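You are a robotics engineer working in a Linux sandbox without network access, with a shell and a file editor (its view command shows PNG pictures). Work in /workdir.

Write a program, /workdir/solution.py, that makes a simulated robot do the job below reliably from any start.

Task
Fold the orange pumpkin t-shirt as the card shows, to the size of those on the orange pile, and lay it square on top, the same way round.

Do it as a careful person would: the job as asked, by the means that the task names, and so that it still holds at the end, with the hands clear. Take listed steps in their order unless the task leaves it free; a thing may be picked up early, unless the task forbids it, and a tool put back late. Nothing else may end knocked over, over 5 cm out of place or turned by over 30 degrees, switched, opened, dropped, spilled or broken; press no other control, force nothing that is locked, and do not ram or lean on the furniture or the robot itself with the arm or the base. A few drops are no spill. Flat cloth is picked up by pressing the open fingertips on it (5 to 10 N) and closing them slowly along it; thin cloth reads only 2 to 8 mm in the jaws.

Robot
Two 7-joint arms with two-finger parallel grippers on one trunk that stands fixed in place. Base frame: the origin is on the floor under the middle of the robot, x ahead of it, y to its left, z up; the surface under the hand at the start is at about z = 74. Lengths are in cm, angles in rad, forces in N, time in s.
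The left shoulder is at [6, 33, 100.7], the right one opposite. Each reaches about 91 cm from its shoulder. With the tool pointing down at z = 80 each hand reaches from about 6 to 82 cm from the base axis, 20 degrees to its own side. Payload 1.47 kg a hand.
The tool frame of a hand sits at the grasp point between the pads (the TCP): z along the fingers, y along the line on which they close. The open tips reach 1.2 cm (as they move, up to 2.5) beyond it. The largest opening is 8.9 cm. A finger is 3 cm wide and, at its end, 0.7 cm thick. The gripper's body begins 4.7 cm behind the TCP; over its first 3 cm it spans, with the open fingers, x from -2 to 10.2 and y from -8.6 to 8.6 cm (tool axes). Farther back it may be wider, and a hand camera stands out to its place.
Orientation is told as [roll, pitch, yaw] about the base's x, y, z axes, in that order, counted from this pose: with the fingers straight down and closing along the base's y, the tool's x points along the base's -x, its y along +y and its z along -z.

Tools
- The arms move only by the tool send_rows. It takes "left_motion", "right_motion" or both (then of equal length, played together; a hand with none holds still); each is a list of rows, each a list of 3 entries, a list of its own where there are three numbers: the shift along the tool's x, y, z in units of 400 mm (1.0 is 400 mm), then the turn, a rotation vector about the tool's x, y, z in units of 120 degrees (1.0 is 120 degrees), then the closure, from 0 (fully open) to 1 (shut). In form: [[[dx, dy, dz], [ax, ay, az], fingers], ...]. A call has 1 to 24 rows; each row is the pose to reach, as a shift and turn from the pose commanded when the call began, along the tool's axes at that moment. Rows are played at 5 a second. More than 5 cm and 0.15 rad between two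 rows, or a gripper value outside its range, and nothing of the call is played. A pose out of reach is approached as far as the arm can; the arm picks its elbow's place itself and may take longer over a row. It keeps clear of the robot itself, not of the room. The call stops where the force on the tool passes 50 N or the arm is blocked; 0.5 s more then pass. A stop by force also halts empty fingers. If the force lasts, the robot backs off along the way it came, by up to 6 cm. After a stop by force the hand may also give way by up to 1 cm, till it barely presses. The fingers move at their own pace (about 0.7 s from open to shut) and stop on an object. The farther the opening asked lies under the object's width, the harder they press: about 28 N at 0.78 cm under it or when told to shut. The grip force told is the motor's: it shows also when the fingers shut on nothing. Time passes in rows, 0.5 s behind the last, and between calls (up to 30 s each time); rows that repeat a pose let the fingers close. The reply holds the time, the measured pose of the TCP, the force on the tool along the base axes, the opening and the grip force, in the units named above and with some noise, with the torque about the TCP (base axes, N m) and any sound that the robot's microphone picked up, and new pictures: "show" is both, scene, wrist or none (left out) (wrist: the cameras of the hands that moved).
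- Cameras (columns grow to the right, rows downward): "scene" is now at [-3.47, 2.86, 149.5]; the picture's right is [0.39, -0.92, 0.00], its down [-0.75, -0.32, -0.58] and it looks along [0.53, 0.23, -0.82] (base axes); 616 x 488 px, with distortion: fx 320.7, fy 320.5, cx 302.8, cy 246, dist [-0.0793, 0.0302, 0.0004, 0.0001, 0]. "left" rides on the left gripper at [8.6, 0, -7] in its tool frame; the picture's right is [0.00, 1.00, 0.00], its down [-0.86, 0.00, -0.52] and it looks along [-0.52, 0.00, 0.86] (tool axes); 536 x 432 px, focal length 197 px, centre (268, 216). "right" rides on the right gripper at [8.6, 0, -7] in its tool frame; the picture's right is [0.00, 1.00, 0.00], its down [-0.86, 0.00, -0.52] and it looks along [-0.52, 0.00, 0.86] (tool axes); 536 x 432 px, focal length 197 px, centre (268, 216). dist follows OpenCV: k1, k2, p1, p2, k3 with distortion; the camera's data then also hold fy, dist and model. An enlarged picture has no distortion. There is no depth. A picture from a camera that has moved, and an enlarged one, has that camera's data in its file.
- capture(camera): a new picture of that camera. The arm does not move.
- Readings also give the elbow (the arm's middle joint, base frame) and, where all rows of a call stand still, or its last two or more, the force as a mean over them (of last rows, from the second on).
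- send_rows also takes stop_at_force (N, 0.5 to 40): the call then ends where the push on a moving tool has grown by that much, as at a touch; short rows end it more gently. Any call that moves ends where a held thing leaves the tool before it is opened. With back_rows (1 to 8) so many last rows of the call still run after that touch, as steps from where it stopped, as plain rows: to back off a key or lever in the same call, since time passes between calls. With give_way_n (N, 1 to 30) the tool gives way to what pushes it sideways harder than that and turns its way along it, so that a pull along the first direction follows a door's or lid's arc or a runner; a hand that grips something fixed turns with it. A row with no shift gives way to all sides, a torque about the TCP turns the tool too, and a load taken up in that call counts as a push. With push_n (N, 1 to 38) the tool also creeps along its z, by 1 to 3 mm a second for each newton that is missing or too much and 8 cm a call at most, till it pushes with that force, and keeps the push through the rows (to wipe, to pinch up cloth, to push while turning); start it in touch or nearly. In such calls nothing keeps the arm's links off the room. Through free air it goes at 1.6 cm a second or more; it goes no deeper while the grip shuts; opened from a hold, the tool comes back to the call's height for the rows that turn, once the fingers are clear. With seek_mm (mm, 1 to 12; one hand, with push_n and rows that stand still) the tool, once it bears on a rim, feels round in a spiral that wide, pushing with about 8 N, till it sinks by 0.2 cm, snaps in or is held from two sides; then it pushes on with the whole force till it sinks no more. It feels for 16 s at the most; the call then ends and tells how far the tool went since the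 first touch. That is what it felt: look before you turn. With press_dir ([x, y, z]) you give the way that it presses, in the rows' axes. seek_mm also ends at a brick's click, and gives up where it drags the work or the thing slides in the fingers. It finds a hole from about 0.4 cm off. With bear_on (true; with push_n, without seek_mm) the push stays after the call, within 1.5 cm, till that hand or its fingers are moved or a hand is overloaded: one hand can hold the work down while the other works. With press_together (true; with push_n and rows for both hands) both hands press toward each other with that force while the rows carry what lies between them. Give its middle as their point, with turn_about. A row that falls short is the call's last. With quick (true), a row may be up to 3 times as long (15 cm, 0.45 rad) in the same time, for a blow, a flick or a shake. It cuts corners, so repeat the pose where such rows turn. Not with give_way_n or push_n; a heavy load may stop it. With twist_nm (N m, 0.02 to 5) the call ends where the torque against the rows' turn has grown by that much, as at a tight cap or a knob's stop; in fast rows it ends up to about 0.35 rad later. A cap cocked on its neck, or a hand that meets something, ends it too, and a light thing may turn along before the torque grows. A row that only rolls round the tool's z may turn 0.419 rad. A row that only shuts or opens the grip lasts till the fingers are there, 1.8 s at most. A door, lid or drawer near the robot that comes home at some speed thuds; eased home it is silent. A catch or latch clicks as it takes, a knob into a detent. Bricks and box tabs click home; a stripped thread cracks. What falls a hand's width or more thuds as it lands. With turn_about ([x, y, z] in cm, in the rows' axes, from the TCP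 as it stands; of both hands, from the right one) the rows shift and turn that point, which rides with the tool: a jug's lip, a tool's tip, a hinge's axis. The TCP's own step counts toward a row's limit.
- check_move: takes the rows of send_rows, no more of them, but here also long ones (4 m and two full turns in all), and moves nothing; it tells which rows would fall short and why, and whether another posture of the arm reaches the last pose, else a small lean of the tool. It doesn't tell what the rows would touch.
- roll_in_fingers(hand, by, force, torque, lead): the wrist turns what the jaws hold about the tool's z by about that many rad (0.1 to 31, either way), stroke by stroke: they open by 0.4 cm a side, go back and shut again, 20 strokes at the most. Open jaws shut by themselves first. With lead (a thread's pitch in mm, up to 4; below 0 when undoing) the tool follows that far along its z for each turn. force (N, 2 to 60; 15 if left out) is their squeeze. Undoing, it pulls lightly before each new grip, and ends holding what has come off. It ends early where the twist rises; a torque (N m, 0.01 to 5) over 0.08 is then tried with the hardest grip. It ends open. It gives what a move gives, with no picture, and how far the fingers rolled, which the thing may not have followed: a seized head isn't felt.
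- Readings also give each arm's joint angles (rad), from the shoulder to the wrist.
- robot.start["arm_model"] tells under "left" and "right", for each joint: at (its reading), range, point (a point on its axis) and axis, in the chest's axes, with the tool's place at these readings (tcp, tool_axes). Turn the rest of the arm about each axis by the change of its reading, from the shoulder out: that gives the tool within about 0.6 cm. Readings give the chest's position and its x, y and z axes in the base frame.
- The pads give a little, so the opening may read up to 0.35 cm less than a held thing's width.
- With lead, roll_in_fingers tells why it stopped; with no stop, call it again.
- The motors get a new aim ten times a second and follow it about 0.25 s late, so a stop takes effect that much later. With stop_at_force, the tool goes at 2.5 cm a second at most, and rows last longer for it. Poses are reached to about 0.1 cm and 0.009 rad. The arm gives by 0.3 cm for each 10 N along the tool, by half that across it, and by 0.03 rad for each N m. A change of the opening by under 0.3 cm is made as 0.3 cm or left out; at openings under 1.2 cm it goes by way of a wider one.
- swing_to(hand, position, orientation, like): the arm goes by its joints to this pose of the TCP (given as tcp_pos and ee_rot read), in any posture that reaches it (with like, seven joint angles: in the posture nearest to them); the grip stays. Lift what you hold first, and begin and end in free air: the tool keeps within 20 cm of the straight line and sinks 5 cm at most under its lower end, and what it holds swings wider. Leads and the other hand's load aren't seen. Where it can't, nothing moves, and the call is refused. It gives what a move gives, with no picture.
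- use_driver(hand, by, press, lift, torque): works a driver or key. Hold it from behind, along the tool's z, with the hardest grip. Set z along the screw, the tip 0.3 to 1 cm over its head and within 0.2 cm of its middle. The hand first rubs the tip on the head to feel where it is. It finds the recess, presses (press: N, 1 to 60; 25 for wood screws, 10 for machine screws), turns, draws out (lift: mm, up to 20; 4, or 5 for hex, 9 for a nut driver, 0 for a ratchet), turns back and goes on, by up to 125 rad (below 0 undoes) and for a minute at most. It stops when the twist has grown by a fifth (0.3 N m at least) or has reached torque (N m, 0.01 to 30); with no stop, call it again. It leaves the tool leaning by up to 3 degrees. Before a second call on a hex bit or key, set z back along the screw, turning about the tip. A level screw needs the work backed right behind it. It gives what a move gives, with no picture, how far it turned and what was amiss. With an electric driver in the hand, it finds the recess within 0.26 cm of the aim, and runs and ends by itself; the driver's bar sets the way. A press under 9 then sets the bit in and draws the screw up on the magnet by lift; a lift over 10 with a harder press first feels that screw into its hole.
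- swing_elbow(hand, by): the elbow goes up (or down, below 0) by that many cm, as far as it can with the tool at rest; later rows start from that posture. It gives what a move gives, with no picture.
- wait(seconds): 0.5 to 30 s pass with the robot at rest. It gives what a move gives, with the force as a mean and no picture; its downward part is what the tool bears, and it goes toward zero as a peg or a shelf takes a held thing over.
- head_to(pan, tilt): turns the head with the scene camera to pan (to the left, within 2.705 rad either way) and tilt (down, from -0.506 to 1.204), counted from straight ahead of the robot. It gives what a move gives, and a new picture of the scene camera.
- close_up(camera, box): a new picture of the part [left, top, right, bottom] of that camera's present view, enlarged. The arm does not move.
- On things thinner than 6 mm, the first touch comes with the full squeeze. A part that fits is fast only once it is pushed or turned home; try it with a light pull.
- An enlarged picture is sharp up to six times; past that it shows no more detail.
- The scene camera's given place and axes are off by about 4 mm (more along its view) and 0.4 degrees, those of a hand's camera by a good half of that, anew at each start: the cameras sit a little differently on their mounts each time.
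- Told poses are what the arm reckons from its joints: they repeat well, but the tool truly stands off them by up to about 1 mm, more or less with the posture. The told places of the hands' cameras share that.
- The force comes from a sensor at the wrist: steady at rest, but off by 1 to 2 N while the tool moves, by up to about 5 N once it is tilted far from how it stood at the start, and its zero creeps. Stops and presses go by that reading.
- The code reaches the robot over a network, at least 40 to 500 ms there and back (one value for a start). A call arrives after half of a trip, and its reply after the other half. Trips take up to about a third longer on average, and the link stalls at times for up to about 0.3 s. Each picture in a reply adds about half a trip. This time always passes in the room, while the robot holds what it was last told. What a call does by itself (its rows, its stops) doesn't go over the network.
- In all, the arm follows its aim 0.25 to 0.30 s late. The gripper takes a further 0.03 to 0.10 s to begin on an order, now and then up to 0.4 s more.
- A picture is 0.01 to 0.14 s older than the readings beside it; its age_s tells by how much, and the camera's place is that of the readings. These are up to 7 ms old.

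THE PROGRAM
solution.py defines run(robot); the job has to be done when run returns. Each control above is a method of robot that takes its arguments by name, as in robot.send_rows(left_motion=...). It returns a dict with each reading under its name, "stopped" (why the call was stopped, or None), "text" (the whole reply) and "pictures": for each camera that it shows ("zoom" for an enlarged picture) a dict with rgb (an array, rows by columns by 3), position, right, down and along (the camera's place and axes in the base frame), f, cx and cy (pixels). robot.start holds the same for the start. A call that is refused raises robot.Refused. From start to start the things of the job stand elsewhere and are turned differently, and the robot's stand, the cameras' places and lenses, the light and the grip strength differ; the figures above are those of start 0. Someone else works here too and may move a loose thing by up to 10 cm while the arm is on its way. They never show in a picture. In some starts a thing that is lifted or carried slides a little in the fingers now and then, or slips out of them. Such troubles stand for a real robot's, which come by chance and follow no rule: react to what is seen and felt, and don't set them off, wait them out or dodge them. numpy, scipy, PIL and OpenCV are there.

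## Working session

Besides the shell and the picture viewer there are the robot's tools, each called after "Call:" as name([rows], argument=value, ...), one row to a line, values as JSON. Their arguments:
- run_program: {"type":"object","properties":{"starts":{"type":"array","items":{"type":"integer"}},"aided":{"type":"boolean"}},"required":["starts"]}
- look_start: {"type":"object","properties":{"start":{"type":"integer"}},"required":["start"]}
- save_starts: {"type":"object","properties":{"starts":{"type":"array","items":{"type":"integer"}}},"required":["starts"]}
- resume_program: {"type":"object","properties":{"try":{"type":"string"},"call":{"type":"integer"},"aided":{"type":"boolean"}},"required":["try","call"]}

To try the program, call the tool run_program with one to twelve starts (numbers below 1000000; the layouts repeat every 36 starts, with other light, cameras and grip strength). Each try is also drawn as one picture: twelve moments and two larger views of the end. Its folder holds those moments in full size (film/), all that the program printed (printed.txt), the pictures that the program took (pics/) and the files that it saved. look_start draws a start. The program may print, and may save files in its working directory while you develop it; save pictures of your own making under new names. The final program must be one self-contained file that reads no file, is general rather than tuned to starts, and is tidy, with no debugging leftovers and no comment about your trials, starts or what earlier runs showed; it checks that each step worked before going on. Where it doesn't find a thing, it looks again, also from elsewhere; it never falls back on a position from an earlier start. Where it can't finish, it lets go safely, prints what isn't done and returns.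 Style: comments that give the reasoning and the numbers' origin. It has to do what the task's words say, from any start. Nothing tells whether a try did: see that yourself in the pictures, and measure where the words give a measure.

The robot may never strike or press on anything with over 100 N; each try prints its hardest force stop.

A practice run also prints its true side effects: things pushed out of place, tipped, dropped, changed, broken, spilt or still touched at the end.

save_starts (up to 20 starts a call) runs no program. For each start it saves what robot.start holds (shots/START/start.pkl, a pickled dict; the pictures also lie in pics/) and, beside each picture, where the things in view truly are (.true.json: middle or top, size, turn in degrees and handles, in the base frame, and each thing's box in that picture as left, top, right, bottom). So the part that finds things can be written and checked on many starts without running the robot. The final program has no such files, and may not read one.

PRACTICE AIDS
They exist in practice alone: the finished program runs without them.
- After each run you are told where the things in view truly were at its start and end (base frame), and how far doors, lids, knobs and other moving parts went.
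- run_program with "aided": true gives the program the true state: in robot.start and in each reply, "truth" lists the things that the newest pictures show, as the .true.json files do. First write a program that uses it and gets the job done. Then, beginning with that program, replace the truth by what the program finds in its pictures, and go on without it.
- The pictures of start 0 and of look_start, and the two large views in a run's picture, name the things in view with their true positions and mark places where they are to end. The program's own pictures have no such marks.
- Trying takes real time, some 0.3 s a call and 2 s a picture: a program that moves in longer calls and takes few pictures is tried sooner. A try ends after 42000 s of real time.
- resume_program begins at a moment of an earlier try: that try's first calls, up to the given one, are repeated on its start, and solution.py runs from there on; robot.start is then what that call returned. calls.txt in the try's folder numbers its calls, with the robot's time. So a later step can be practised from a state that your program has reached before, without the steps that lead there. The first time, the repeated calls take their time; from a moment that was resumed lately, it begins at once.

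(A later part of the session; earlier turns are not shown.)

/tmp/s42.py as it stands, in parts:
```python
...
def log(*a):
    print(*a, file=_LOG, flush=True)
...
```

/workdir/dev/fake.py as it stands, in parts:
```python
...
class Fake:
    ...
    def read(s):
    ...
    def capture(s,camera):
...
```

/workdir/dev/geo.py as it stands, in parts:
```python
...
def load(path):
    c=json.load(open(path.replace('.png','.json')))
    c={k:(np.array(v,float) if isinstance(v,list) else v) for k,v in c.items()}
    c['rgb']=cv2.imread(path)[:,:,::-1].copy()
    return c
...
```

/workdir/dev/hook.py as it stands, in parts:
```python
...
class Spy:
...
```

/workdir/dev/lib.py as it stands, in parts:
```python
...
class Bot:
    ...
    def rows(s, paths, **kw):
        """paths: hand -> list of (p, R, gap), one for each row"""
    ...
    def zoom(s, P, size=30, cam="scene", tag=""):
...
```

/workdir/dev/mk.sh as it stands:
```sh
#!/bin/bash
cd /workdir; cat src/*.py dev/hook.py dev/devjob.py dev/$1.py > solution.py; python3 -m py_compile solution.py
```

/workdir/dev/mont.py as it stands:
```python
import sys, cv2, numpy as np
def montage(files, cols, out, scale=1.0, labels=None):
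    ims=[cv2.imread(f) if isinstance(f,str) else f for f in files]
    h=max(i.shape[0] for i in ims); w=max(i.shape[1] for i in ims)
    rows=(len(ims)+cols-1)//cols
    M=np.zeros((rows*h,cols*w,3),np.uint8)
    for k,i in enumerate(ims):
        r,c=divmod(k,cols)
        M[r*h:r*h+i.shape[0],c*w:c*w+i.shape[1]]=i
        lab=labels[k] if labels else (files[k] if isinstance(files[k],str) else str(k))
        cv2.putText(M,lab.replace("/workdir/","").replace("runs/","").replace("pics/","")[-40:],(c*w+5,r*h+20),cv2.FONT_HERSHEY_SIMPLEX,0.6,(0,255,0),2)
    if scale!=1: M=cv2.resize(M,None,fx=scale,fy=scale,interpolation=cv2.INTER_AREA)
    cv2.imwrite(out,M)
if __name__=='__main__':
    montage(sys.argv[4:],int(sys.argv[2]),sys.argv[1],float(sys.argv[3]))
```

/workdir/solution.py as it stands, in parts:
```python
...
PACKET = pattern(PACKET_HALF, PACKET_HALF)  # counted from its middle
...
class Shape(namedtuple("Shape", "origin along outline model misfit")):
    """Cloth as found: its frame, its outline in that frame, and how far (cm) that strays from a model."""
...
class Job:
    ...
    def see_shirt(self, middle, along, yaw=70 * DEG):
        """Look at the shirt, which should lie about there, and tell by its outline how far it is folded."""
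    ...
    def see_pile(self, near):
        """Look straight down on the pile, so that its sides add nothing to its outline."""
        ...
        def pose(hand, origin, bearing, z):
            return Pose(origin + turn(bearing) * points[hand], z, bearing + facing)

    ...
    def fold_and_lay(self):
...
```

Call:
run_program(starts=[20,21,22,23])

```text
start 20: the program ran to its end; ended at 356 s after 177 calls; force stops 0; side effects: none; picture: runs/040_start20/film.png
truly, at the start (base frame, cm): orange pumpkin t-shirt middle [54.9, 28.3, 74.2], its own corners (two of the hem, then the upper outer ends) [[33.9, 42.7, 74.2], [34.9, 12.6, 74.2], [65.7, 5.6, 74.3], [64.3, 51.6, 74.3]], the middle of its top edge [72.9, 28.9, 74.2], 100% lying open; fudge bar middle [44.5, -12.5, 75.1], turned -4.0 degrees; folded pumpkin t-shirt middle [48.0, 66.3, 77.0], turned -96.0 degrees; folded pumpkin t-shirt middle [47.3, 65.6, 75.0], turned -99.0 degrees; orange treat box left inner wall middle [45.0, -24.2, 74.1], turned to 0.0 degrees (shut 90.0, open 0.0); orange treat box left wall top middle [45.0, -26.9, 74.1], turned to 0.0 degrees (shut 90.0, open 0.0); orange treat box left outer wall middle [45.0, -29.7, 74.1], turned to -0.0 degrees (shut 90.0, open 0.0); orange treat box left back ear middle [52.6, -30.3, 74.1], turned to 0.0 degrees (shut 90.0, open 0.0); orange treat box left front ear middle [37.4, -30.3, 74.1], turned to -0.0 degrees (shut 90.0, open 0.0)
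truly, at the end (base frame, cm): orange pumpkin t-shirt middle [47.1, 66.3, 79.2], its own corners (two of the hem, then the upper outer ends) [[57.2, 68.2, 78.7], [55.7, 61.5, 79.2], [52.8, 67.5, 79.1], [46.2, 62.5, 79.1]], the middle of its top edge [57.2, 66.5, 78.8], 28% lying open; orange treat box left front ear middle [37.4, -30.3, 74.1], turned to -0.0 degrees (shut 90.0, open 0.0); orange treat box left wall top middle [45.0, -26.9, 74.1], turned to 0.0 degrees (shut 90.0, open 0.0); orange treat box left outer wall middle [45.0, -29.7, 74.1], turned to -0.0 degrees (shut 90.0, open 0.0); orange treat box left inner wall middle [45.0, -24.2, 74.1], turned to 0.0 degrees (shut 90.0, open 0.0); orange treat box front wall middle [37.3, -41.0, 74.1], turned to 0.0 degrees (shut 90.0, open 0.0); fudge bar middle [44.5, -12.5, 75.1], turned -4.0 degrees; orange treat box middle [45.0, -41.0, 74.1], turned -90.0 degrees; orange treat box left back ear middle [52.6, -30.3, 74.1], turned to 0.0 degrees (shut 90.0, open 0.0); folded pumpkin t-shirt middle [48.4, 66.2, 77.0], turned -97.0 degrees; orange treat box back wall middle [52.7, -41.0, 74.1], turned to -0.0 degrees (shut 90.0, open 0.0); folded pumpkin t-shirt middle [47.6, 65.6, 75.0], turned -100.0 degrees; orange treat box right front ear middle [37.4, -51.8, 74.1], turned to -0.0 degrees (shut 90.0, open 0.0); orange treat box left lid wing middle [60.4, -31.6, 74.1], turned to 0.0 degrees (shut 90.0, open 0.0); orange treat box right outer wall middle [45.0, -52.3, 74.1], turned to -0.0 degrees (shut 90.0, open 0.0); orange treat box lid middle [60.2, -41.0, 74.1], turned to -0.0 degrees (shut 90.0, open 0.0)
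truly, parts that move: orange treat box left inner wall turns from 90 (shut) to 0 (open) degrees: 0 at the start, 0 to 0 on the way, 0 at the end; orange treat box left wall top turns from 90 (shut) to 0 (open) degrees: 0 at the start, 0 to 0 on the way, 0 at the end; orange treat box left outer wall turns from 90 (shut) to 0 (open) degrees: -0 at the start, -0 to -0 on the way, -0 at the end; orange treat box left back ear turns from 90 (shut) to 0 (open) degrees: 0 at the start, 0 to 0 on the way, 0 at the end; orange treat box left front ear turns from 90 (shut) to 0 (open) degrees: -0 at the start, -0 to -0 on the way, -0 at the end; orange treat box left lid wing turns from 90 (shut) to 0 (open) degrees: 0 at the start, 0 to 0 on the way, 0 at the end; orange treat box back wall turns from 90 (shut) to 0 (open) degrees: -0 at the start, -0 to -0 on the way, -0 at the end; orange treat box front wall turns from 90 (shut) to 0 (open) degrees: 0 at the start, 0 to 0 on the way, 0 at the end
The stack measures 16.8 x 19.6 cm; its edges are within 1.0 cm of the pile's.

start 21: the program ran to its end; ended at 377 s after 176 calls; force stops 0; side effects: none; picture: runs/040_start21/film.png
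truly, at the start (base frame, cm): orange pumpkin t-shirt middle [57.3, 31.7, 74.2], its own corners (two of the hem, then the upper outer ends) [[36.8, 46.8, 74.2], [36.8, 16.6, 74.2], [67.4, 8.7, 74.3], [67.4, 54.7, 74.3]], the middle of its top edge [75.3, 31.7, 74.2], 100% lying open; fudge bar middle [49.5, -7.5, 75.1], turned -4.0 degrees; orange treat box left inner wall middle [50.0, -19.2, 74.1], turned to 0.0 degrees (shut 90.0, open 0.0); folded pumpkin t-shirt middle [54.4, 71.1, 77.0], turned -85.0 degrees; folded pumpkin t-shirt middle [53.9, 70.4, 75.0], turned -88.0 degrees; orange treat box left wall top middle [50.0, -21.9, 74.1], turned to 0.0 degrees (shut 90.0, open 0.0); orange treat box left outer wall middle [50.0, -24.7, 74.1], turned to -0.0 degrees (shut 90.0, open 0.0); orange treat box left front ear middle [42.4, -25.3, 74.1], turned to -0.0 degrees (shut 90.0, open 0.0)
truly, at the end (base frame, cm): orange pumpkin t-shirt middle [53.4, 70.4, 79.0], its own corners (two of the hem, then the upper outer ends) [[61.9, 79.2, 78.4], [61.9, 67.8, 78.9], [57.6, 74.9, 79.1], [54.1, 66.2, 79.0]], the middle of its top edge [64.2, 70.6, 78.0], 30% lying open; orange treat box left front ear middle [42.4, -25.3, 74.1], turned to -0.0 degrees (shut 90.0, open 0.0); orange treat box front wall middle [42.3, -36.0, 74.1], turned to 0.0 degrees (shut 90.0, open 0.0); orange treat box left outer wall middle [50.0, -24.7, 74.1], turned to -0.0 degrees (shut 90.0, open 0.0); orange treat box left wall top middle [50.0, -21.9, 74.1], turned to 0.0 degrees (shut 90.0, open 0.0); orange treat box left inner wall middle [50.0, -19.2, 74.1], turned to 0.0 degrees (shut 90.0, open 0.0); orange treat box middle [50.0, -36.0, 74.1], turned -90.0 degrees; folded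 pumpkin t-shirt middle [54.0, 71.1, 77.0], turned -84.0 degrees; orange treat box right front ear middle [42.4, -46.8, 74.1], turned to -0.0 degrees (shut 90.0, open 0.0); orange treat box left back ear middle [57.6, -25.3, 74.1], turned to 0.0 degrees (shut 90.0, open 0.0); folded pumpkin t-shirt middle [53.5, 70.7, 75.0], turned -87.0 degrees; fudge bar middle [49.5, -7.5, 75.1], turned -4.0 degrees; orange treat box back wall middle [57.7, -36.0, 74.1], turned to -0.0 degrees (shut 90.0, open 0.0); orange treat box right outer wall middle [50.0, -47.3, 74.1], turned to -0.0 degrees (shut 90.0, open 0.0); orange treat box right wall top middle [50.0, -50.1, 74.1], turned to 0.0 degrees (shut 90.0, open 0.0); orange treat box right inner wall middle [50.0, -52.8, 74.1], turned to 0.0 degrees (shut 90.0, open 0.0)
truly, parts that move: orange treat box left inner wall turns from 90 (shut) to 0 (open) degrees: 0 at the start, 0 to 0 on the way, 0 at the end; orange treat box left wall top turns from 90 (shut) to 0 (open) degrees: 0 at the start, 0 to 0 on the way, 0 at the end; orange treat box left outer wall turns from 90 (shut) to 0 (open) degrees: -0 at the start, -0 to -0 on the way, -0 at the end; orange treat box left front ear turns from 90 (shut) to 0 (open) degrees: -0 at the start, -0 to -0 on the way, -0 at the end; orange treat box left back ear turns from 90 (shut) to 0 (open) degrees: 0 at the start, 0 to 0 on the way, 0 at the end; orange treat box left lid wing turns from 90 (shut) to 0 (open) degrees: 0 at the start, 0 to 0 on the way, 0 at the end; orange treat box front wall turns from 90 (shut) to 0 (open) degrees: 0 at the start, 0 to 0 on the way, 0 at the end; orange treat box back wall turns from 90 (shut) to 0 (open) degrees: -0 at the start,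 -0 to -0 on the way, -0 at the end
The stack measures 18.2 x 19.8 cm; its edges are within 1.3 cm of the pile's.

start 22: the program ran to its end; ended at 331 s after 175 calls; force stops 0; side effects: none; picture: runs/040_start22/film.png
truly, at the start (base frame, cm): orange pumpkin t-shirt middle [53.6, 29.4, 74.2], its own corners (two of the hem, then the upper outer ends) [[32.3, 43.3, 74.2], [34.0, 13.2, 74.2], [64.9, 7.0, 74.3], [62.4, 53.0, 74.3]], the middle of its top edge [71.6, 30.4, 74.2], 100% lying open; folded pumpkin t-shirt middle [45.9, 65.9, 77.0], turned -87.0 degrees; folded pumpkin t-shirt middle [45.5, 65.2, 75.0], turned -90.0 degrees; fudge bar middle [44.5, -12.5, 75.1], turned -4.0 degrees; orange treat box left inner wall middle [45.0, -24.2, 74.1], turned to 0.0 degrees (shut 90.0, open 0.0); orange treat box left wall top middle [45.0, -26.9, 74.1], turned to 0.0 degrees (shut 90.0, open 0.0)
truly, at the end (base frame, cm): orange pumpkin t-shirt middle [45.3, 65.2, 79.1], its own corners (two of the hem, then the upper outer ends) [[53.9, 69.4, 78.6], [53.7, 62.7, 79.1], [50.3, 69.5, 79.7], [46.9, 61.5, 79.0]], the middle of its top edge [55.6, 65.9, 78.2], 28% lying open; orange treat box left front ear middle [37.4, -30.3, 74.1], turned to -0.0 degrees (shut 90.0, open 0.0); orange treat box left wall top middle [45.0, -26.9, 74.1], turned to 0.0 degrees (shut 90.0, open 0.0); orange treat box left outer wall middle [45.0, -29.7, 74.1], turned to -0.0 degrees (shut 90.0, open 0.0); orange treat box left inner wall middle [45.0, -24.2, 74.1], turned to 0.0 degrees (shut 90.0, open 0.0); orange treat box front wall middle [37.3, -41.0, 74.1], turned to 0.0 degrees (shut 90.0, open 0.0); fudge bar middle [44.5, -12.5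, 75.1], turned -4.0 degrees; orange treat box middle [45.0, -41.0, 74.1], turned -90.0 degrees; orange treat box left back ear middle [52.6, -30.3, 74.1], turned to 0.0 degrees (shut 90.0, open 0.0); folded pumpkin t-shirt middle [45.8, 65.8, 77.0], turned -85.0 degrees; orange treat box back wall middle [52.7, -41.0, 74.1], turned to -0.0 degrees (shut 90.0, open 0.0); folded pumpkin t-shirt middle [45.4, 65.4, 75.0], turned -87.0 degrees; orange treat box right front ear middle [37.4, -51.8, 74.1], turned to -0.0 degrees (shut 90.0, open 0.0); orange treat box left lid wing middle [60.4, -31.6, 74.1], turned to 0.0 degrees (shut 90.0, open 0.0); orange treat box right outer wall middle [45.0, -52.3, 74.1], turned to -0.0 degrees (shut 90.0, open 0.0); orange treat box lid middle [60.2, -41.0, 74.1], turned to -0.0 degrees (shut 90.0, open 0.0)
truly, parts that move: orange treat box left inner wall turns from 90 (shut) to 0 (open) degrees: 0 at the start, 0 to 0 on the way, 0 at the end; orange treat box left wall top turns from 90 (shut) to 0 (open) degrees: 0 at the start, 0 to 0 on the way, 0 at the end; orange treat box left front ear turns from 90 (shut) to 0 (open) degrees: -0 at the start, -0 to -0 on the way, -0 at the end; orange treat box left outer wall turns from 90 (shut) to 0 (open) degrees: -0 at the start, -0 to -0 on the way, -0 at the end; orange treat box left back ear turns from 90 (shut) to 0 (open) degrees: 0 at the start, 0 to 0 on the way, 0 at the end; orange treat box left lid wing turns from 90 (shut) to 0 (open) degrees: 0 at the start, 0 to 0 on the way, 0 at the end; orange treat box front wall turns from 90 (shut) to 0 (open) degrees: 0 at the start, 0 to 0 on the way, 0 at the end; orange treat box back wall turns from 90 (shut) to 0 (open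) degrees: -0 at the start, -0 to -0 on the way, -0 at the end
The stack measures 17.2 x 19.6 cm; its edges are within 1.2 cm of the pile's.

start 23: the program ran to its end; ended at 372 s after 175 calls; force stops 0; side effects: none; picture: runs/040_start23/film.png
truly, at the start (base frame, cm): orange pumpkin t-shirt middle [58.5, 28.1, 74.2], its own corners (two of the hem, then the upper outer ends) [[37.6, 42.7, 74.2], [38.4, 12.6, 74.2], [69.1, 5.3, 74.3], [68.0, 51.4, 74.3]], the middle of its top edge [76.5, 28.5, 74.2], 100% lying open; fudge bar middle [49.5, -12.5, 75.1], turned -4.0 degrees; orange treat box left inner wall middle [50.0, -24.2, 74.1], turned to 0.0 degrees (shut 90.0, open 0.0); folded pumpkin t-shirt middle [49.5, 65.8, 77.0], turned -87.0 degrees; orange treat box left wall top middle [50.0, -26.9, 74.1], turned to 0.0 degrees (shut 90.0, open 0.0); folded pumpkin t-shirt middle [49.0, 65.1, 75.0], turned -90.0 degrees; orange treat box left outer wall middle [50.0, -29.7, 74.1], turned to -0.0 degrees (shut 90.0, open 0.0); orange treat box left front ear middle [42.4, -30.3, 74.1], turned to -0.0 degrees (shut 90.0, open 0.0); orange treat box left back ear middle [57.6, -30.3, 74.1], turned to 0.0 degrees (shut 90.0, open 0.0); orange treat box left lid wing middle [65.4, -31.6, 74.1], turned to 0.0 degrees (shut 90.0, open 0.0)
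truly, at the end (base frame, cm): orange pumpkin t-shirt middle [48.8, 65.9, 79.2], its own corners (two of the hem, then the upper outer ends) [[57.0, 70.1, 78.4], [58.5, 63.8, 78.6], [52.0, 69.3, 80.0], [50.9, 64.6, 78.7]], the middle of its top edge [59.1, 66.1, 78.2], 29% lying open; orange treat box left front ear middle [42.4, -30.3, 74.1], turned to -0.0 degrees (shut 90.0, open 0.0); orange treat box left wall top middle [50.0, -26.9, 74.1], turned to 0.0 degrees (shut 90.0, open 0.0); orange treat box left inner wall middle [50.0, -24.2, 74.1], turned to 0.0 degrees (shut 90.0, open 0.0); orange treat box left outer wall middle [50.0, -29.7, 74.1], turned to -0.0 degrees (shut 90.0, open 0.0); orange treat box front wall middle [42.3, -41.0, 74.1], turned to 0.0 degrees (shut 90.0, open 0.0); fudge bar middle [49.5, -12.5, 75.1], turned -4.0 degrees; folded pumpkin t-shirt middle [49.3, 65.9, 77.0], turned -86.0 degrees; orange treat box middle [50.0, -41.0, 74.1], turned -90.0 degrees; orange treat box left back ear middle [57.6, -30.3, 74.1], turned to 0.0 degrees (shut 90.0, open 0.0); folded pumpkin t-shirt middle [48.8, 65.4, 75.0], turned -89.0 degrees; orange treat box right front ear middle [42.4, -51.8, 74.1], turned to -0.0 degrees (shut 90.0, open 0.0); orange treat box back wall middle [57.7, -41.0, 74.1], turned to -0.0 degrees (shut 90.0, open 0.0); orange treat box right outer wall middle [50.0, -52.3, 74.1], turned to -0.0 degrees (shut 90.0, open 0.0); orange treat box left lid wing middle [65.4, -31.6, 74.1], turned to 0.0 degrees (shut 90.0, open 0.0); orange treat box right wall top middle [50.0, -55.1, 74.1], turned to 0.0 degrees (shut 90.0, open 0.0)
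truly, parts that move: orange treat box left inner wall turns from 90 (shut) to 0 (open) degrees: 0 at the start, 0 to 0 on the way, 0 at the end; orange treat box left wall top turns from 90 (shut) to 0 (open) degrees: 0 at the start, 0 to 0 on the way, 0 at the end; orange treat box left outer wall turns from 90 (shut) to 0 (open) degrees: -0 at the start, -0 to -0 on the way, -0 at the end; orange treat box left front ear turns from 90 (shut) to 0 (open) degrees: -0 at the start, -0 to -0 on the way, -0 at the end; orange treat box left back ear turns from 90 (shut) to 0 (open) degrees: 0 at the start, 0 to 0 on the way, 0 at the end; orange treat box left lid wing turns from 90 (shut) to 0 (open) degrees: 0 at the start, 0 to 0 on the way, 0 at the end; orange treat box front wall turns from 90 (shut) to 0 (open) degrees: 0 at the start, 0 to 0 on the way, 0 at the end; orange treat box back wall turns from 90 (shut) to 0 (open) degrees: -0 at the start, -0 to -0 on the way, -0 at the end
The stack measures 17.1 x 19.4 cm; its edges are within 1.2 cm of the pile's.
```

```bash
cd /workdir && ls runs/040_start21 runs/040_start21/pics | head -80 | tr '\n' ' '; cat runs/040_start21/pics/$(ls runs/040_start21/pics | grep json | tail -1); grep -n capture runs/040_start21/calls.txt | cut -c1-60 | tr '\n' ' '
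```

```text
runs/040_start21: calls.txt film film.png pics printed.txt solution.py  runs/040_start21/pics: 000_left.json 000_left.png 000_right.json 000_right.png 000_scene.json 000_scene.png 009_left.json 009_left.png 013_left.json 013_left.png 017_left.json 017_left.png 025_left.json 025_left.png 039_left.json 039_left.png 047_left.json 047_left.png 061_left.json 061_left.png 070_left.json 070_left.png 079_left.json 079_left.png 087_left.json 087_left.png 100_left.json 100_left.png 109_left.json 109_left.png 118_left.json 118_left.png 126_left.json 126_left.png 130_left.json 130_left.png 140_left.json 140_left.png 144_left.json 144_left.png 150_left.json 150_left.png 156_left.json 156_left.png 163_left.json 163_left.png 166_left.json 166_left.png 178_left.json 178_left.png 193_left.json 193_left.png 203_left.json 203_left.png 213_left.json 213_left.png {"position": [54.71, 70.69, 113.89], "right": [0.0018, -1.0, -0.0034], "down": [-0.9457, -0.0028, 0.3252], "along": [-0.3252, 0.0026, -0.9457], "f": 197.2, "cx": 268.0, "cy": 216.0, "age_s": 0.109}7:7 15.1 s capture 10:10 19.6 s capture 13:13 25.5 s capture 19:19 37.8 s capture 30:30 62.9 s capture 36:36 75.0 s capture 47:47 95.4 s capture 54:54 107.8 s capture 61:61 119.3 s capture 67:67 131.4 s capture 78:78 153.0 s capture 85:85 172.6 s capture 92:92 190.0 s capture 99:99 209.3 s capture 102:102 215.7 s capture 111:111 234.2 s capture 115:115 242.8 s capture 120:120 251.4 s capture 125:125 261.3 s capture 131:131 276.1 s capture 134:134 282.4 s capture 144:144 305.8 s capture 158:158 337.3 s capture 167:167 358.5 s capture 176:176 376.9 s capture 
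```

View /workdir/runs/040_start21/film.png

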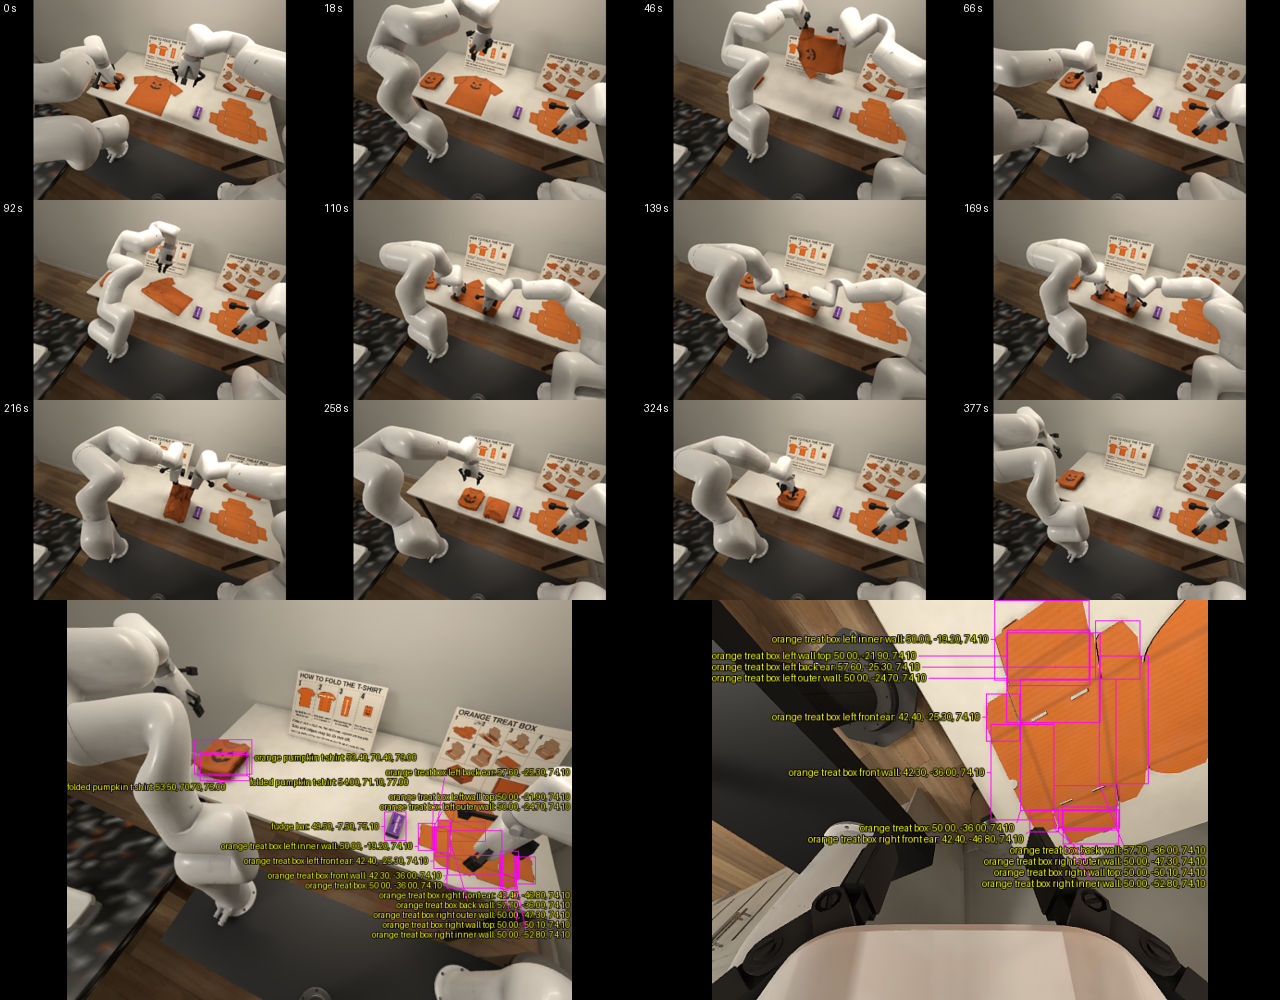

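```bash
cd /workdir && cat > dev/stages.py <<'E'
"""plan views of the looks of unaided runs: stages.py out.png which(comma list of look indices) scale dirs..."""
import sys,glob,json,cv2,numpy as np
out,which,k=sys.argv[1],[int(x) for x in sys.argv[2].split(',')],float(sys.argv[3])
N=int(sys.argv[4]); rows=[]
def plan(p,rgb,c,h,k,N):
    g=c+((N/2-np.arange(N))[:,None]+1j*(N/2-np.arange(N)))/k
    r=np.dstack([g.real,g.imag,np.full(g.shape,74+h)])-p['position']; d=r@p['along']
    return cv2.remap(rgb,(p['cx']-.5+p['f']*(r@p['right'])/d).astype(np.float32),(p['cy']-.5+p['f']*(r@p['down'])/d).astype(np.float32),cv2.INTER_CUBIC)
for d in sys.argv[5:]:
    L=[(f,json.load(open(f))) for f in sorted(glob.glob(d+'/pics/*_left.json'))[1:]]
    L=[(f,p) for f,p in L if p['position'][2]>113]
    row=[]
    for i in which:
        f,p=L[i]; h=5.5 if p['position'][2]<116 else .8
        im=plan(p,cv2.imread(f[:-4]+'png'),complex(*p['position'][:2]),h,k,N)
        cv2.putText(im,d.split('start')[-1]+':'+f.split('/')[-1][:3],(2,12),0,.45,(0,140,0),1); row.append(im)
    rows.append(np.hstack(row))
if len(which)==1:
    c=min(len(rows),4); rows+= [rows[0]*0]*(-len(rows)%c); rows=[np.hstack(rows[i:i+c]) for i in range(0,len(rows),c)]
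cv2.imwrite(out,np.vstack(rows))
E
python3 dev/stages.py /tmp/a.png 3,4,5,6,7,8 4.6 250 runs/040_*; python3 dev/stages.py /tmp/b.png -1 12 330 runs/040_*
```

```text
(no output)
```

View /tmp/a.png

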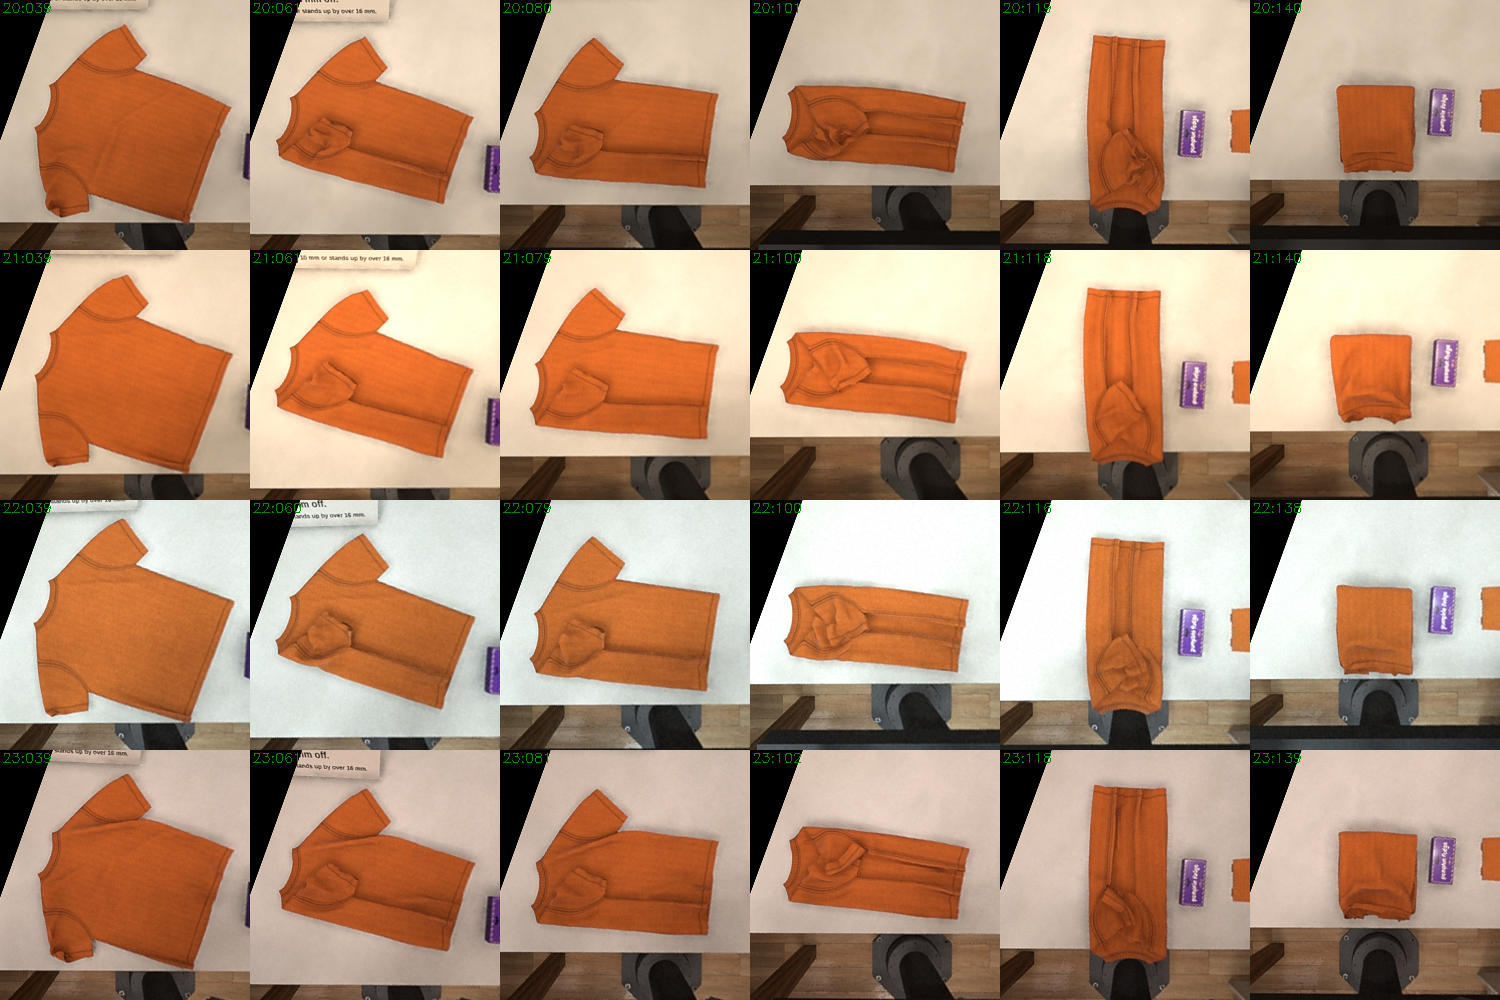

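View /tmp/b.png

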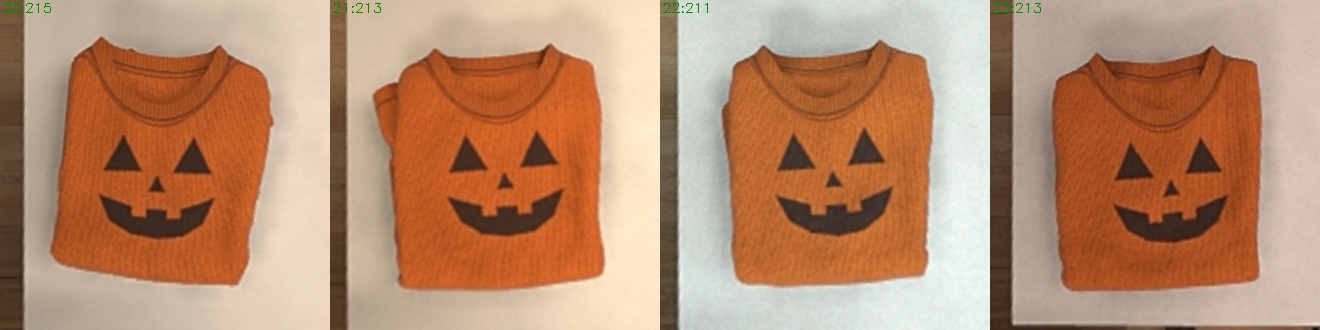

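```bash
cd /workdir && python3 dev/stages.py /tmp/a.png 8,11,12,14 12 330 runs/040_start21 runs/040_start20; python3 dev/mont.py /tmp/b.png 3 0.9 runs/040_start21/pics/{130,163,166}_left.png runs/040_start22/pics/{128,161,164}_left.png 2>&1 | tail -1; ls runs/040_start22/pics | grep png | tr '\n' ' '; sed -n 126,146p runs/040_start21/calls.txt | cut -c1-100
```

```text
AttributeError: 'NoneType' object has no attribute 'shape'
000_left.png 000_right.png 000_scene.png 009_left.png 013_left.png 017_left.png 024_left.png 039_left.png 046_left.png 060_left.png 070_left.png 079_left.png 087_left.png 100_left.png 108_left.png 116_left.png 124_left.png 127_left.png 138_left.png 141_left.png 148_left.png 154_left.png 161_left.png 164_left.png 176_left.png 191_left.png 201_left.png 211_left.png 126 265.0 s send_rows
127 269.9 s send_rows
128 272.1 s send_rows
129 273.9 s send_rows
130 275.9 s send_rows
131 276.1 s capture
132 278.6 s send_rows
133 282.2 s send_rows
134 282.4 s capture
135 286.0 s send_rows
136 289.7 s send_rows
137 291.3 s send_rows
138 292.8 s send_rows
139 294.1 s send_rows
140 295.8 s send_rows
141 300.9 s send_rows
142 304.4 s send_rows
143 305.6 s wait
144 305.8 s capture
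145 308.2 s send_rows
146 309.6 s send_rows
```

View /tmp/a.png

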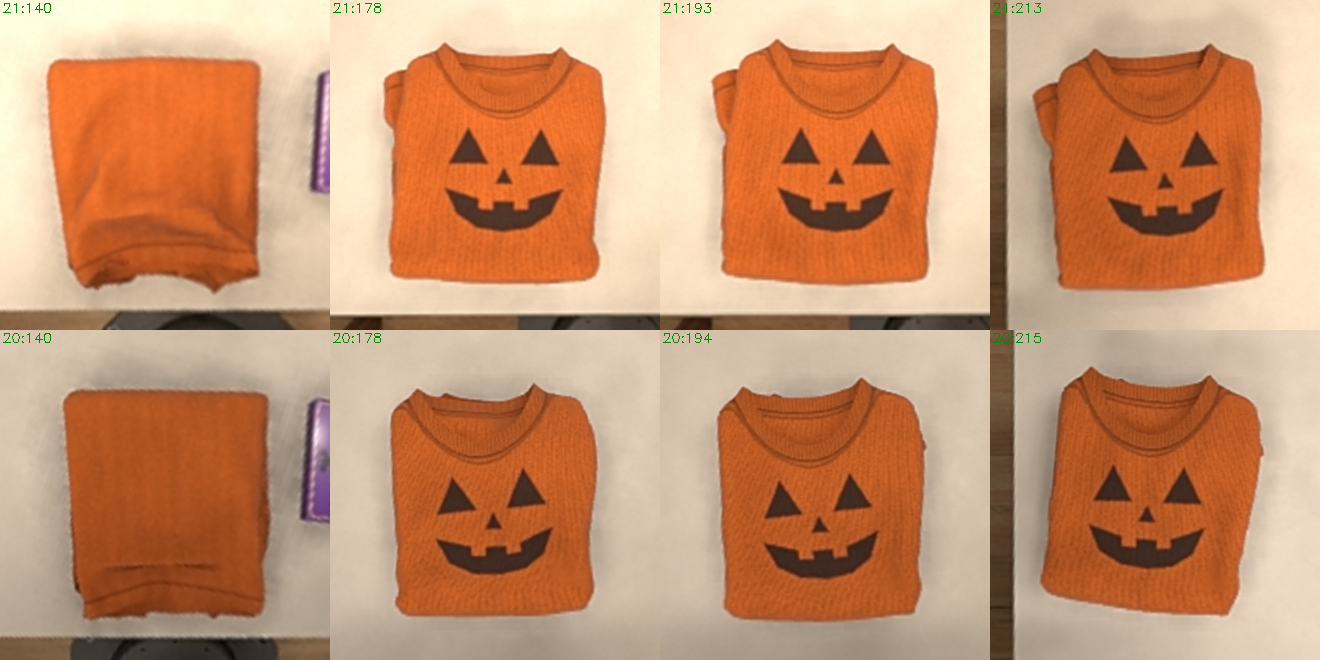

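View /tmp/b.png

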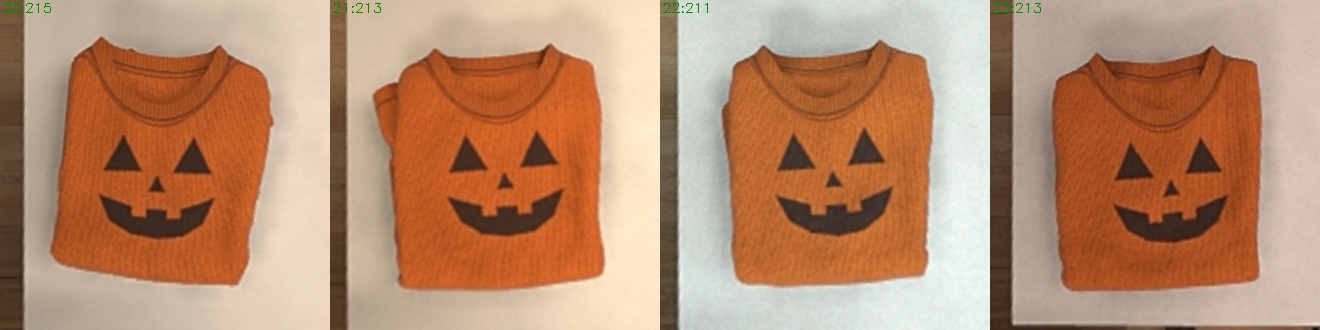

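```bash
cd /workdir && cat > dev/corners.py <<'E'
import sys,re,ast,numpy as np
for d in sys.argv[1:]:
    try: L=open(d+'/log.txt').read().split('\n')
    except: continue
    who='';out=[];last=None
    for l in L:
        m=re.match(r'\d+ (\w+) (\S*) t=',l)
        if m: who=m.group(2); kind=m.group(1)
        if 'TRUTH' in l and kind=='capture':
            t=[x for x in ast.literal_eval(l.split('TRUTH ')[1]) if len(x)==4]
            if not t: continue
            c=np.array(t[0][2]); key=[k for k in ('turn_strip/slide/see','see_drift','fold_hem/see','turn_onto_pile/pinch','keep_pile','smooth_stack','watch') if k in who]
            if key:
                n=t[0][3] or t[0][0]
                out.append(f"{key[-1][:9]} {c[0,1]-n[1]:+.1f},{c[1,1]-n[1]:+.1f}"+(f" dx {c[0,0]-n[0]:+.1f},{c[1,0]-n[0]:+.1f}" if 'keep' in who or 'watch' in who else ''))
    print(d[5:],' | '.join(out))
E
python3 dev/corners.py runs/03[6-9]_* | cut -c1-230
```

```text
036_start54 turn_stri +1.5,-3.7 | fold_hem/ +0.8,-4.0 | turn_onto +1.1,-4.0 | keep_pile +2.3,-4.4 dx -1.9,-2.5 | smooth_st +2.5,-4.3 | smooth_st +2.4,-4.5
036_start79 turn_stri +2.3,-3.2 | fold_hem/ +1.7,-3.8 | turn_onto +1.8,-3.7 | keep_pile +2.4,-3.8 dx -1.4,-1.9 | smooth_st +2.4,-5.3 | smooth_st +2.3,-5.3
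036_start81 turn_stri +2.7,-2.6 | fold_hem/ +3.2,-1.9 | turn_onto +3.2,-2.0 | keep_pile +2.8,-3.5 dx -2.7,-2.8 | smooth_st +2.7,-4.0 | smooth_st +2.8,-4.0
036_start85 turn_stri +1.6,-2.9 | fold_hem/ +0.4,-3.6 | turn_onto +0.5,-3.6 | keep_pile +1.7,-4.1 dx -1.8,-2.5 | smooth_st +1.8,-4.1 | smooth_st +1.9,-4.3
036_start86 turn_stri +1.6,-3.7 | fold_hem/ +2.3,-3.8 | turn_onto +2.4,-3.9 | keep_pile +2.7,-5.1 dx -1.8,-3.0 | smooth_st +3.0,-5.5 | smooth_st +2.9,-5.8
036_start88 turn_stri +1.4,-3.1 | fold_hem/ +0.4,-4.5 | turn_onto +0.5,-4.5 | keep_pile +0.9,-4.1 dx -1.8,-3.5 | smooth_st +0.5,-4.6 | smooth_st +0.4,-4.8
037_start117 turn_stri +2.2,-2.7 | see_drift +3.1,-2.2 | fold_hem/ +2.7,-2.2 | turn_onto +2.6,-2.2 | keep_pile +3.1,-2.6 dx -2.3,-2.3 | smooth_st +3.4,-3.2 | smooth_st +3.4,-3.6
037_start124 turn_stri +1.9,-2.5 | see_drift +1.4,-3.5 | fold_hem/ +2.1,-2.0 | turn_onto +2.1,-2.0 | keep_pile +3.1,-2.7 dx -2.0,-2.3 | smooth_st +2.5,-4.0 | smooth_st +2.4,-4.0
037_start72 turn_stri -0.3,-3.3 | see_drift -2.4,-5.1 | fold_hem/ -0.9,-4.2 | turn_onto -0.8,-4.2 | keep_pile -1.2,-3.7 dx -1.0,-1.1 | smooth_st -1.8,-3.6 | smooth_st -1.7,-3.5
037_start73 turn_stri +2.0,-2.0 | see_drift +2.6,-3.2 | fold_hem/ +1.2,-2.8 | turn_onto +1.2,-2.9 | keep_pile +1.3,-3.4 dx -2.2,-2.4 | smooth_st +1.7,-3.2 | smooth_st +1.6,-3.2
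037_start74 turn_stri +2.9,-3.0 | see_drift +3.0,-2.1 | fold_hem/ +3.5,-2.2 | turn_onto +3.4,-2.3 | keep_pile +6.4,-2.8 dx -2.1,-1.3 | smooth_st +5.8,-3.0 | smooth_st +6.3,-3.0
037_start76 
037_start77 turn_stri +1.7,-2.6 | see_drift +1.4,-3.4 | fold_hem/ +0.3,-3.2 | turn_onto +0.3,-3.2 | keep_pile +1.5,-2.8 dx -2.7,-2.0 | smooth_st +2.6,-3.7 | smooth_st +2.6,-3.4
037_start82 
038_start109 turn_stri +2.7,-1.8 | see_drift +0.0,-4.2 | fold_hem/ +2.4,-2.3 | turn_onto +2.4,-2.3 | keep_pile +4.9,-2.3 dx -2.5,-3.0 | smooth_st +5.9,-2.4 | smooth_st +5.8,-2.0
038_start72 turn_stri +0.8,-1.6 | see_drift -0.4,-3.8 | fold_hem/ +1.6,-0.6 | turn_onto +1.6,-0.6 | keep_pile +3.4,-0.8 dx -2.1,-3.2 | smooth_st +3.9,-1.0 | smooth_st +4.1,-1.1
038_start76 turn_stri +1.9,-1.8 | see_drift +0.5,-4.7 | fold_hem/ +2.9,-2.3 | turn_onto +3.1,-2.2 | keep_pile +4.8,-2.5 dx -2.2,-1.7 | smooth_st +4.8,-2.8 | smooth_st +4.9,-3.1
038_start82 turn_stri +1.1,-2.8 | see_drift +1.5,-3.3 | fold_hem/ +2.3,-1.8 | turn_onto +2.4,-1.7 | keep_pile +3.5,-3.3 dx -2.3,-1.0 | smooth_st +3.4,-4.5 | smooth_st +3.3,-4.7 | smooth_st +3.3,-4.7
038_start88 turn_stri +1.7,-3.5 | see_drift +1.6,-3.1 | fold_hem/ +1.8,-1.1 | turn_onto +1.9,-1.0 | keep_pile +2.4,-1.1 dx -0.9,-1.5 | smooth_st +2.0,-1.4 | smooth_st +1.9,-1.4
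039_start109 turn_stri +3.5,-1.1 | see_drift +2.8,-2.6 | fold_hem/ +3.0,-2.6 | turn_onto +3.1,-2.6 | keep_pile +4.5,-3.6 dx -2.4,-1.9 | smooth_st +5.1,-3.9 | smooth_st +4.7,-4.4
039_start75 turn_stri +1.6,-3.1 | see_drift +1.1,-3.6 | fold_hem/ +2.1,-2.8 | turn_onto +2.3,-2.8 | keep_pile +3.1,-3.7 dx -1.5,-2.4 | smooth_st +3.4,-4.4 | smooth_st +3.2,-4.8
039_start78 turn_stri +2.5,-3.0 | see_drift +3.3,-2.3 | fold_hem/ +3.5,-2.1 | turn_onto +3.3,-2.1 | keep_pile +2.9,-3.8 dx -1.8,-2.0 | smooth_st +3.2,-3.8 | smooth_st +3.1,-4.0
039_start81 turn_stri +2.0,-3.1 | see_drift +1.2,-3.7 | fold_hem/ +2.7,-1.9 | turn_onto +2.6,-1.9 | keep_pile +3.5,-1.8 dx -1.7,-2.0 | smooth_st +3.9,-2.7 | smooth_st +4.2,-2.6
039_start83 turn_stri +2.8,-3.3 | see_drift +3.5,-2.4 | fold_hem/ +2.6,-2.8 | turn_onto +2.6,-2.9 | keep_pile +4.1,-3.0 dx -1.8,-1.0 | smooth_st +3.3,-4.0 | smooth_st +3.2,-4.0
039_start88 turn_stri +0.9,-3.4 | see_drift +2.1,-2.8 | fold_hem/ +1.1,-3.6 | turn_onto +1.2,-3.6 | keep_pile +2.0,-3.1 dx -1.4,-1.5 | smooth_st +2.0,-3.2 | smooth_st +1.8,-3.3
```

```bash
cd /workdir && cp solution.py dev/final_v1.py && cat > dev/t_res.py <<'E'
V = dict(watch=False)
def corners(job, tag):
    job.robot.capture(camera="left")
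    t = [x for x in job.robot.truth if x["name"].startswith("orange pump")][0]
    c, n = np.array(t["own_corners"]), np.array(t["neck"])
    print(tag, np.round(c[:2] - n, 1).tolist(), "top", t["top_z"])
class Res(Dev):
    def keep_pile_in_sight(self):
        super().keep_pile_in_sight()
        corners(self, "hanging")
        p = self.arms.pose["left"]; P = [p.at.real, p.at.imag - 6, 74 + p.z - 11]
        for cam in ("scene", "left", "right"):
            z = zoom(self, P, 30, cam)
            if z: cv2.imwrite(f"h_{cam}.png", np.asarray(z["rgb"])[:, :, ::-1])
def begin(robot, edge, limit, middle, pile):
    job = Res(Spy(robot)); job.edge, job.limit = edge, limit
    job.see_shirt(middle, -1 + 0j)
    job.pile = Shape(pile, 1, PACKET, PACKET, 0)
    return job
E
cat > dev/t_x.py <<'E'
def run(robot):
    job = begin(robot, 34, -3, 46 + 9j, 54.4 + 71j)
    corners(job, "first")
    job.fold_and_lay()
    job.pile = job.see_pile(job.pile.origin)
    corners(job, "laid")
E
cat dev/t_res.py dev/t_x.py > dev/t_y.py; dev/mk.sh t_y; python3 -c "
import json;print(json.load(open('runs/040_start21/pics/140_left.json'))['position'],json.load(open('runs/040_start21/pics/118_left.json'))['position'])"; grep "NOTE edge" runs/039_*/log.txt
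```

```text
[46.69, 7.49, 119.53] [51.38, 7.18, 119.94]
runs/039_start109/log.txt:NOTE edge 34.6 limit 0.0
runs/039_start75/log.txt:NOTE edge 29.2 limit -5.2
runs/039_start78/log.txt:NOTE edge 34.6 limit -9.8
runs/039_start81/log.txt:NOTE edge 29.4 limit -5.2
runs/039_start83/log.txt:NOTE edge 29.6 limit -4.8
runs/039_start88/log.txt:NOTE edge 29.2 limit -9.8
```

Call:
resume_program(try="040_start21", call=111, aided=true)

```text
start 21: the program ran to its end; ended at 313 s after 46 calls; force stops 0; side effects: costume pile was pushed out of place; picture: runs/041_start21/film.png
truly, at the start (base frame, cm): orange pumpkin t-shirt middle [57.3, 31.7, 74.2], its own corners (two of the hem, then the upper outer ends) [[36.8, 46.8, 74.2], [36.8, 16.6, 74.2], [67.4, 8.7, 74.3], [67.4, 54.7, 74.3]], the middle of its top edge [75.3, 31.7, 74.2], 100% lying open; fudge bar middle [49.5, -7.5, 75.1], turned -4.0 degrees; orange treat box left inner wall middle [50.0, -19.2, 74.1], turned to 0.0 degrees (shut 90.0, open 0.0); folded pumpkin t-shirt middle [54.4, 71.1, 77.0], turned -85.0 degrees; folded pumpkin t-shirt middle [53.9, 70.4, 75.0], turned -88.0 degrees; orange treat box left wall top middle [50.0, -21.9, 74.1], turned to 0.0 degrees (shut 90.0, open 0.0); orange treat box left outer wall middle [50.0, -24.7, 74.1], turned to -0.0 degrees (shut 90.0, open 0.0); orange treat box left front ear middle [42.4, -25.3, 74.1], turned to -0.0 degrees (shut 90.0, open 0.0)
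truly, at the end (base frame, cm): orange pumpkin t-shirt middle [47.6, 28.9, 79.2], its own corners (two of the hem, then the upper outer ends) [[56.9, 35.0, 78.7], [56.4, 26.0, 78.5], [52.2, 33.4, 79.3], [46.8, 24.4, 79.0]], the middle of its top edge [57.9, 29.4, 78.2], 28% lying open; orange treat box left front ear middle [42.4, -25.3, 74.1], turned to -0.0 degrees (shut 90.0, open 0.0); orange treat box front wall middle [42.3, -36.0, 74.1], turned to 0.0 degrees (shut 90.0, open 0.0); orange treat box left outer wall middle [50.0, -24.7, 74.1], turned to -0.0 degrees (shut 90.0, open 0.0); orange treat box left wall top middle [50.0, -21.9, 74.1], turned to 0.0 degrees (shut 90.0, open 0.0); orange treat box left inner wall middle [50.0, -19.2, 74.1], turned to 0.0 degrees (shut 90.0, open 0.0); orange treat box middle [50.0, -36.0, 74.1], turned -90.0 degrees; folded pumpkin t-shirt middle [48.8, 29.0, 77.0], turned -89.0 degrees; orange treat box right front ear middle [42.4, -46.8, 74.1], turned to -0.0 degrees (shut 90.0, open 0.0); orange treat box left back ear middle [57.6, -25.3, 74.1], turned to 0.0 degrees (shut 90.0, open 0.0); folded pumpkin t-shirt middle [48.3, 28.3, 75.0], turned -91.0 degrees; fudge bar middle [49.5, -7.5, 75.1], turned -4.0 degrees; orange treat box back wall middle [57.7, -36.0, 74.1], turned to -0.0 degrees (shut 90.0, open 0.0); orange treat box right outer wall middle [50.0, -47.3, 74.1], turned to -0.0 degrees (shut 90.0, open 0.0); orange treat box right wall top middle [50.0, -50.1, 74.1], turned to 0.0 degrees (shut 90.0, open 0.0); orange treat box right inner wall middle [50.0, -52.8, 74.1], turned to 0.0 degrees (shut 90.0, open 0.0)
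truly, parts that move: orange treat box left inner wall turns from 90 (shut) to 0 (open) degrees: 0 at the start, 0 to 0 on the way, 0 at the end; orange treat box left wall top turns from 90 (shut) to 0 (open) degrees: 0 at the start, 0 to 0 on the way, 0 at the end; orange treat box left outer wall turns from 90 (shut) to 0 (open) degrees: -0 at the start, -0 to -0 on the way, -0 at the end; orange treat box left front ear turns from 90 (shut) to 0 (open) degrees: -0 at the start, -0 to -0 on the way, -0 at the end; orange treat box left back ear turns from 90 (shut) to 0 (open) degrees: 0 at the start, 0 to 0 on the way, 0 at the end; orange treat box left lid wing turns from 90 (shut) to 0 (open) degrees: 0 at the start, 0 to 0 on the way, 0 at the end; orange treat box front wall turns from 90 (shut) to 0 (open) degrees: 0 at the start, 0 to 0 on the way, 0 at the end; orange treat box back wall turns from 90 (shut) to 0 (open) degrees: -0 at the start, -0 to -0 on the way, -0 at the end
first [[-0.6, 2.5, 0.2], [-0.1, -2.6, 0.2]] top 77.9
hanging [[-1.9, 4.4, 0.5], [-1.0, -3.2, 0.8]] top 101.0
laid [[-1.0, 5.6, 0.5], [-1.5, -3.4, 0.3]] top 81.3
```

```bash
cd /workdir && python3 dev/mont.py /tmp/a.png 3 0.8 runs/041_start21/h_*.png
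```

```text
(no output)
```

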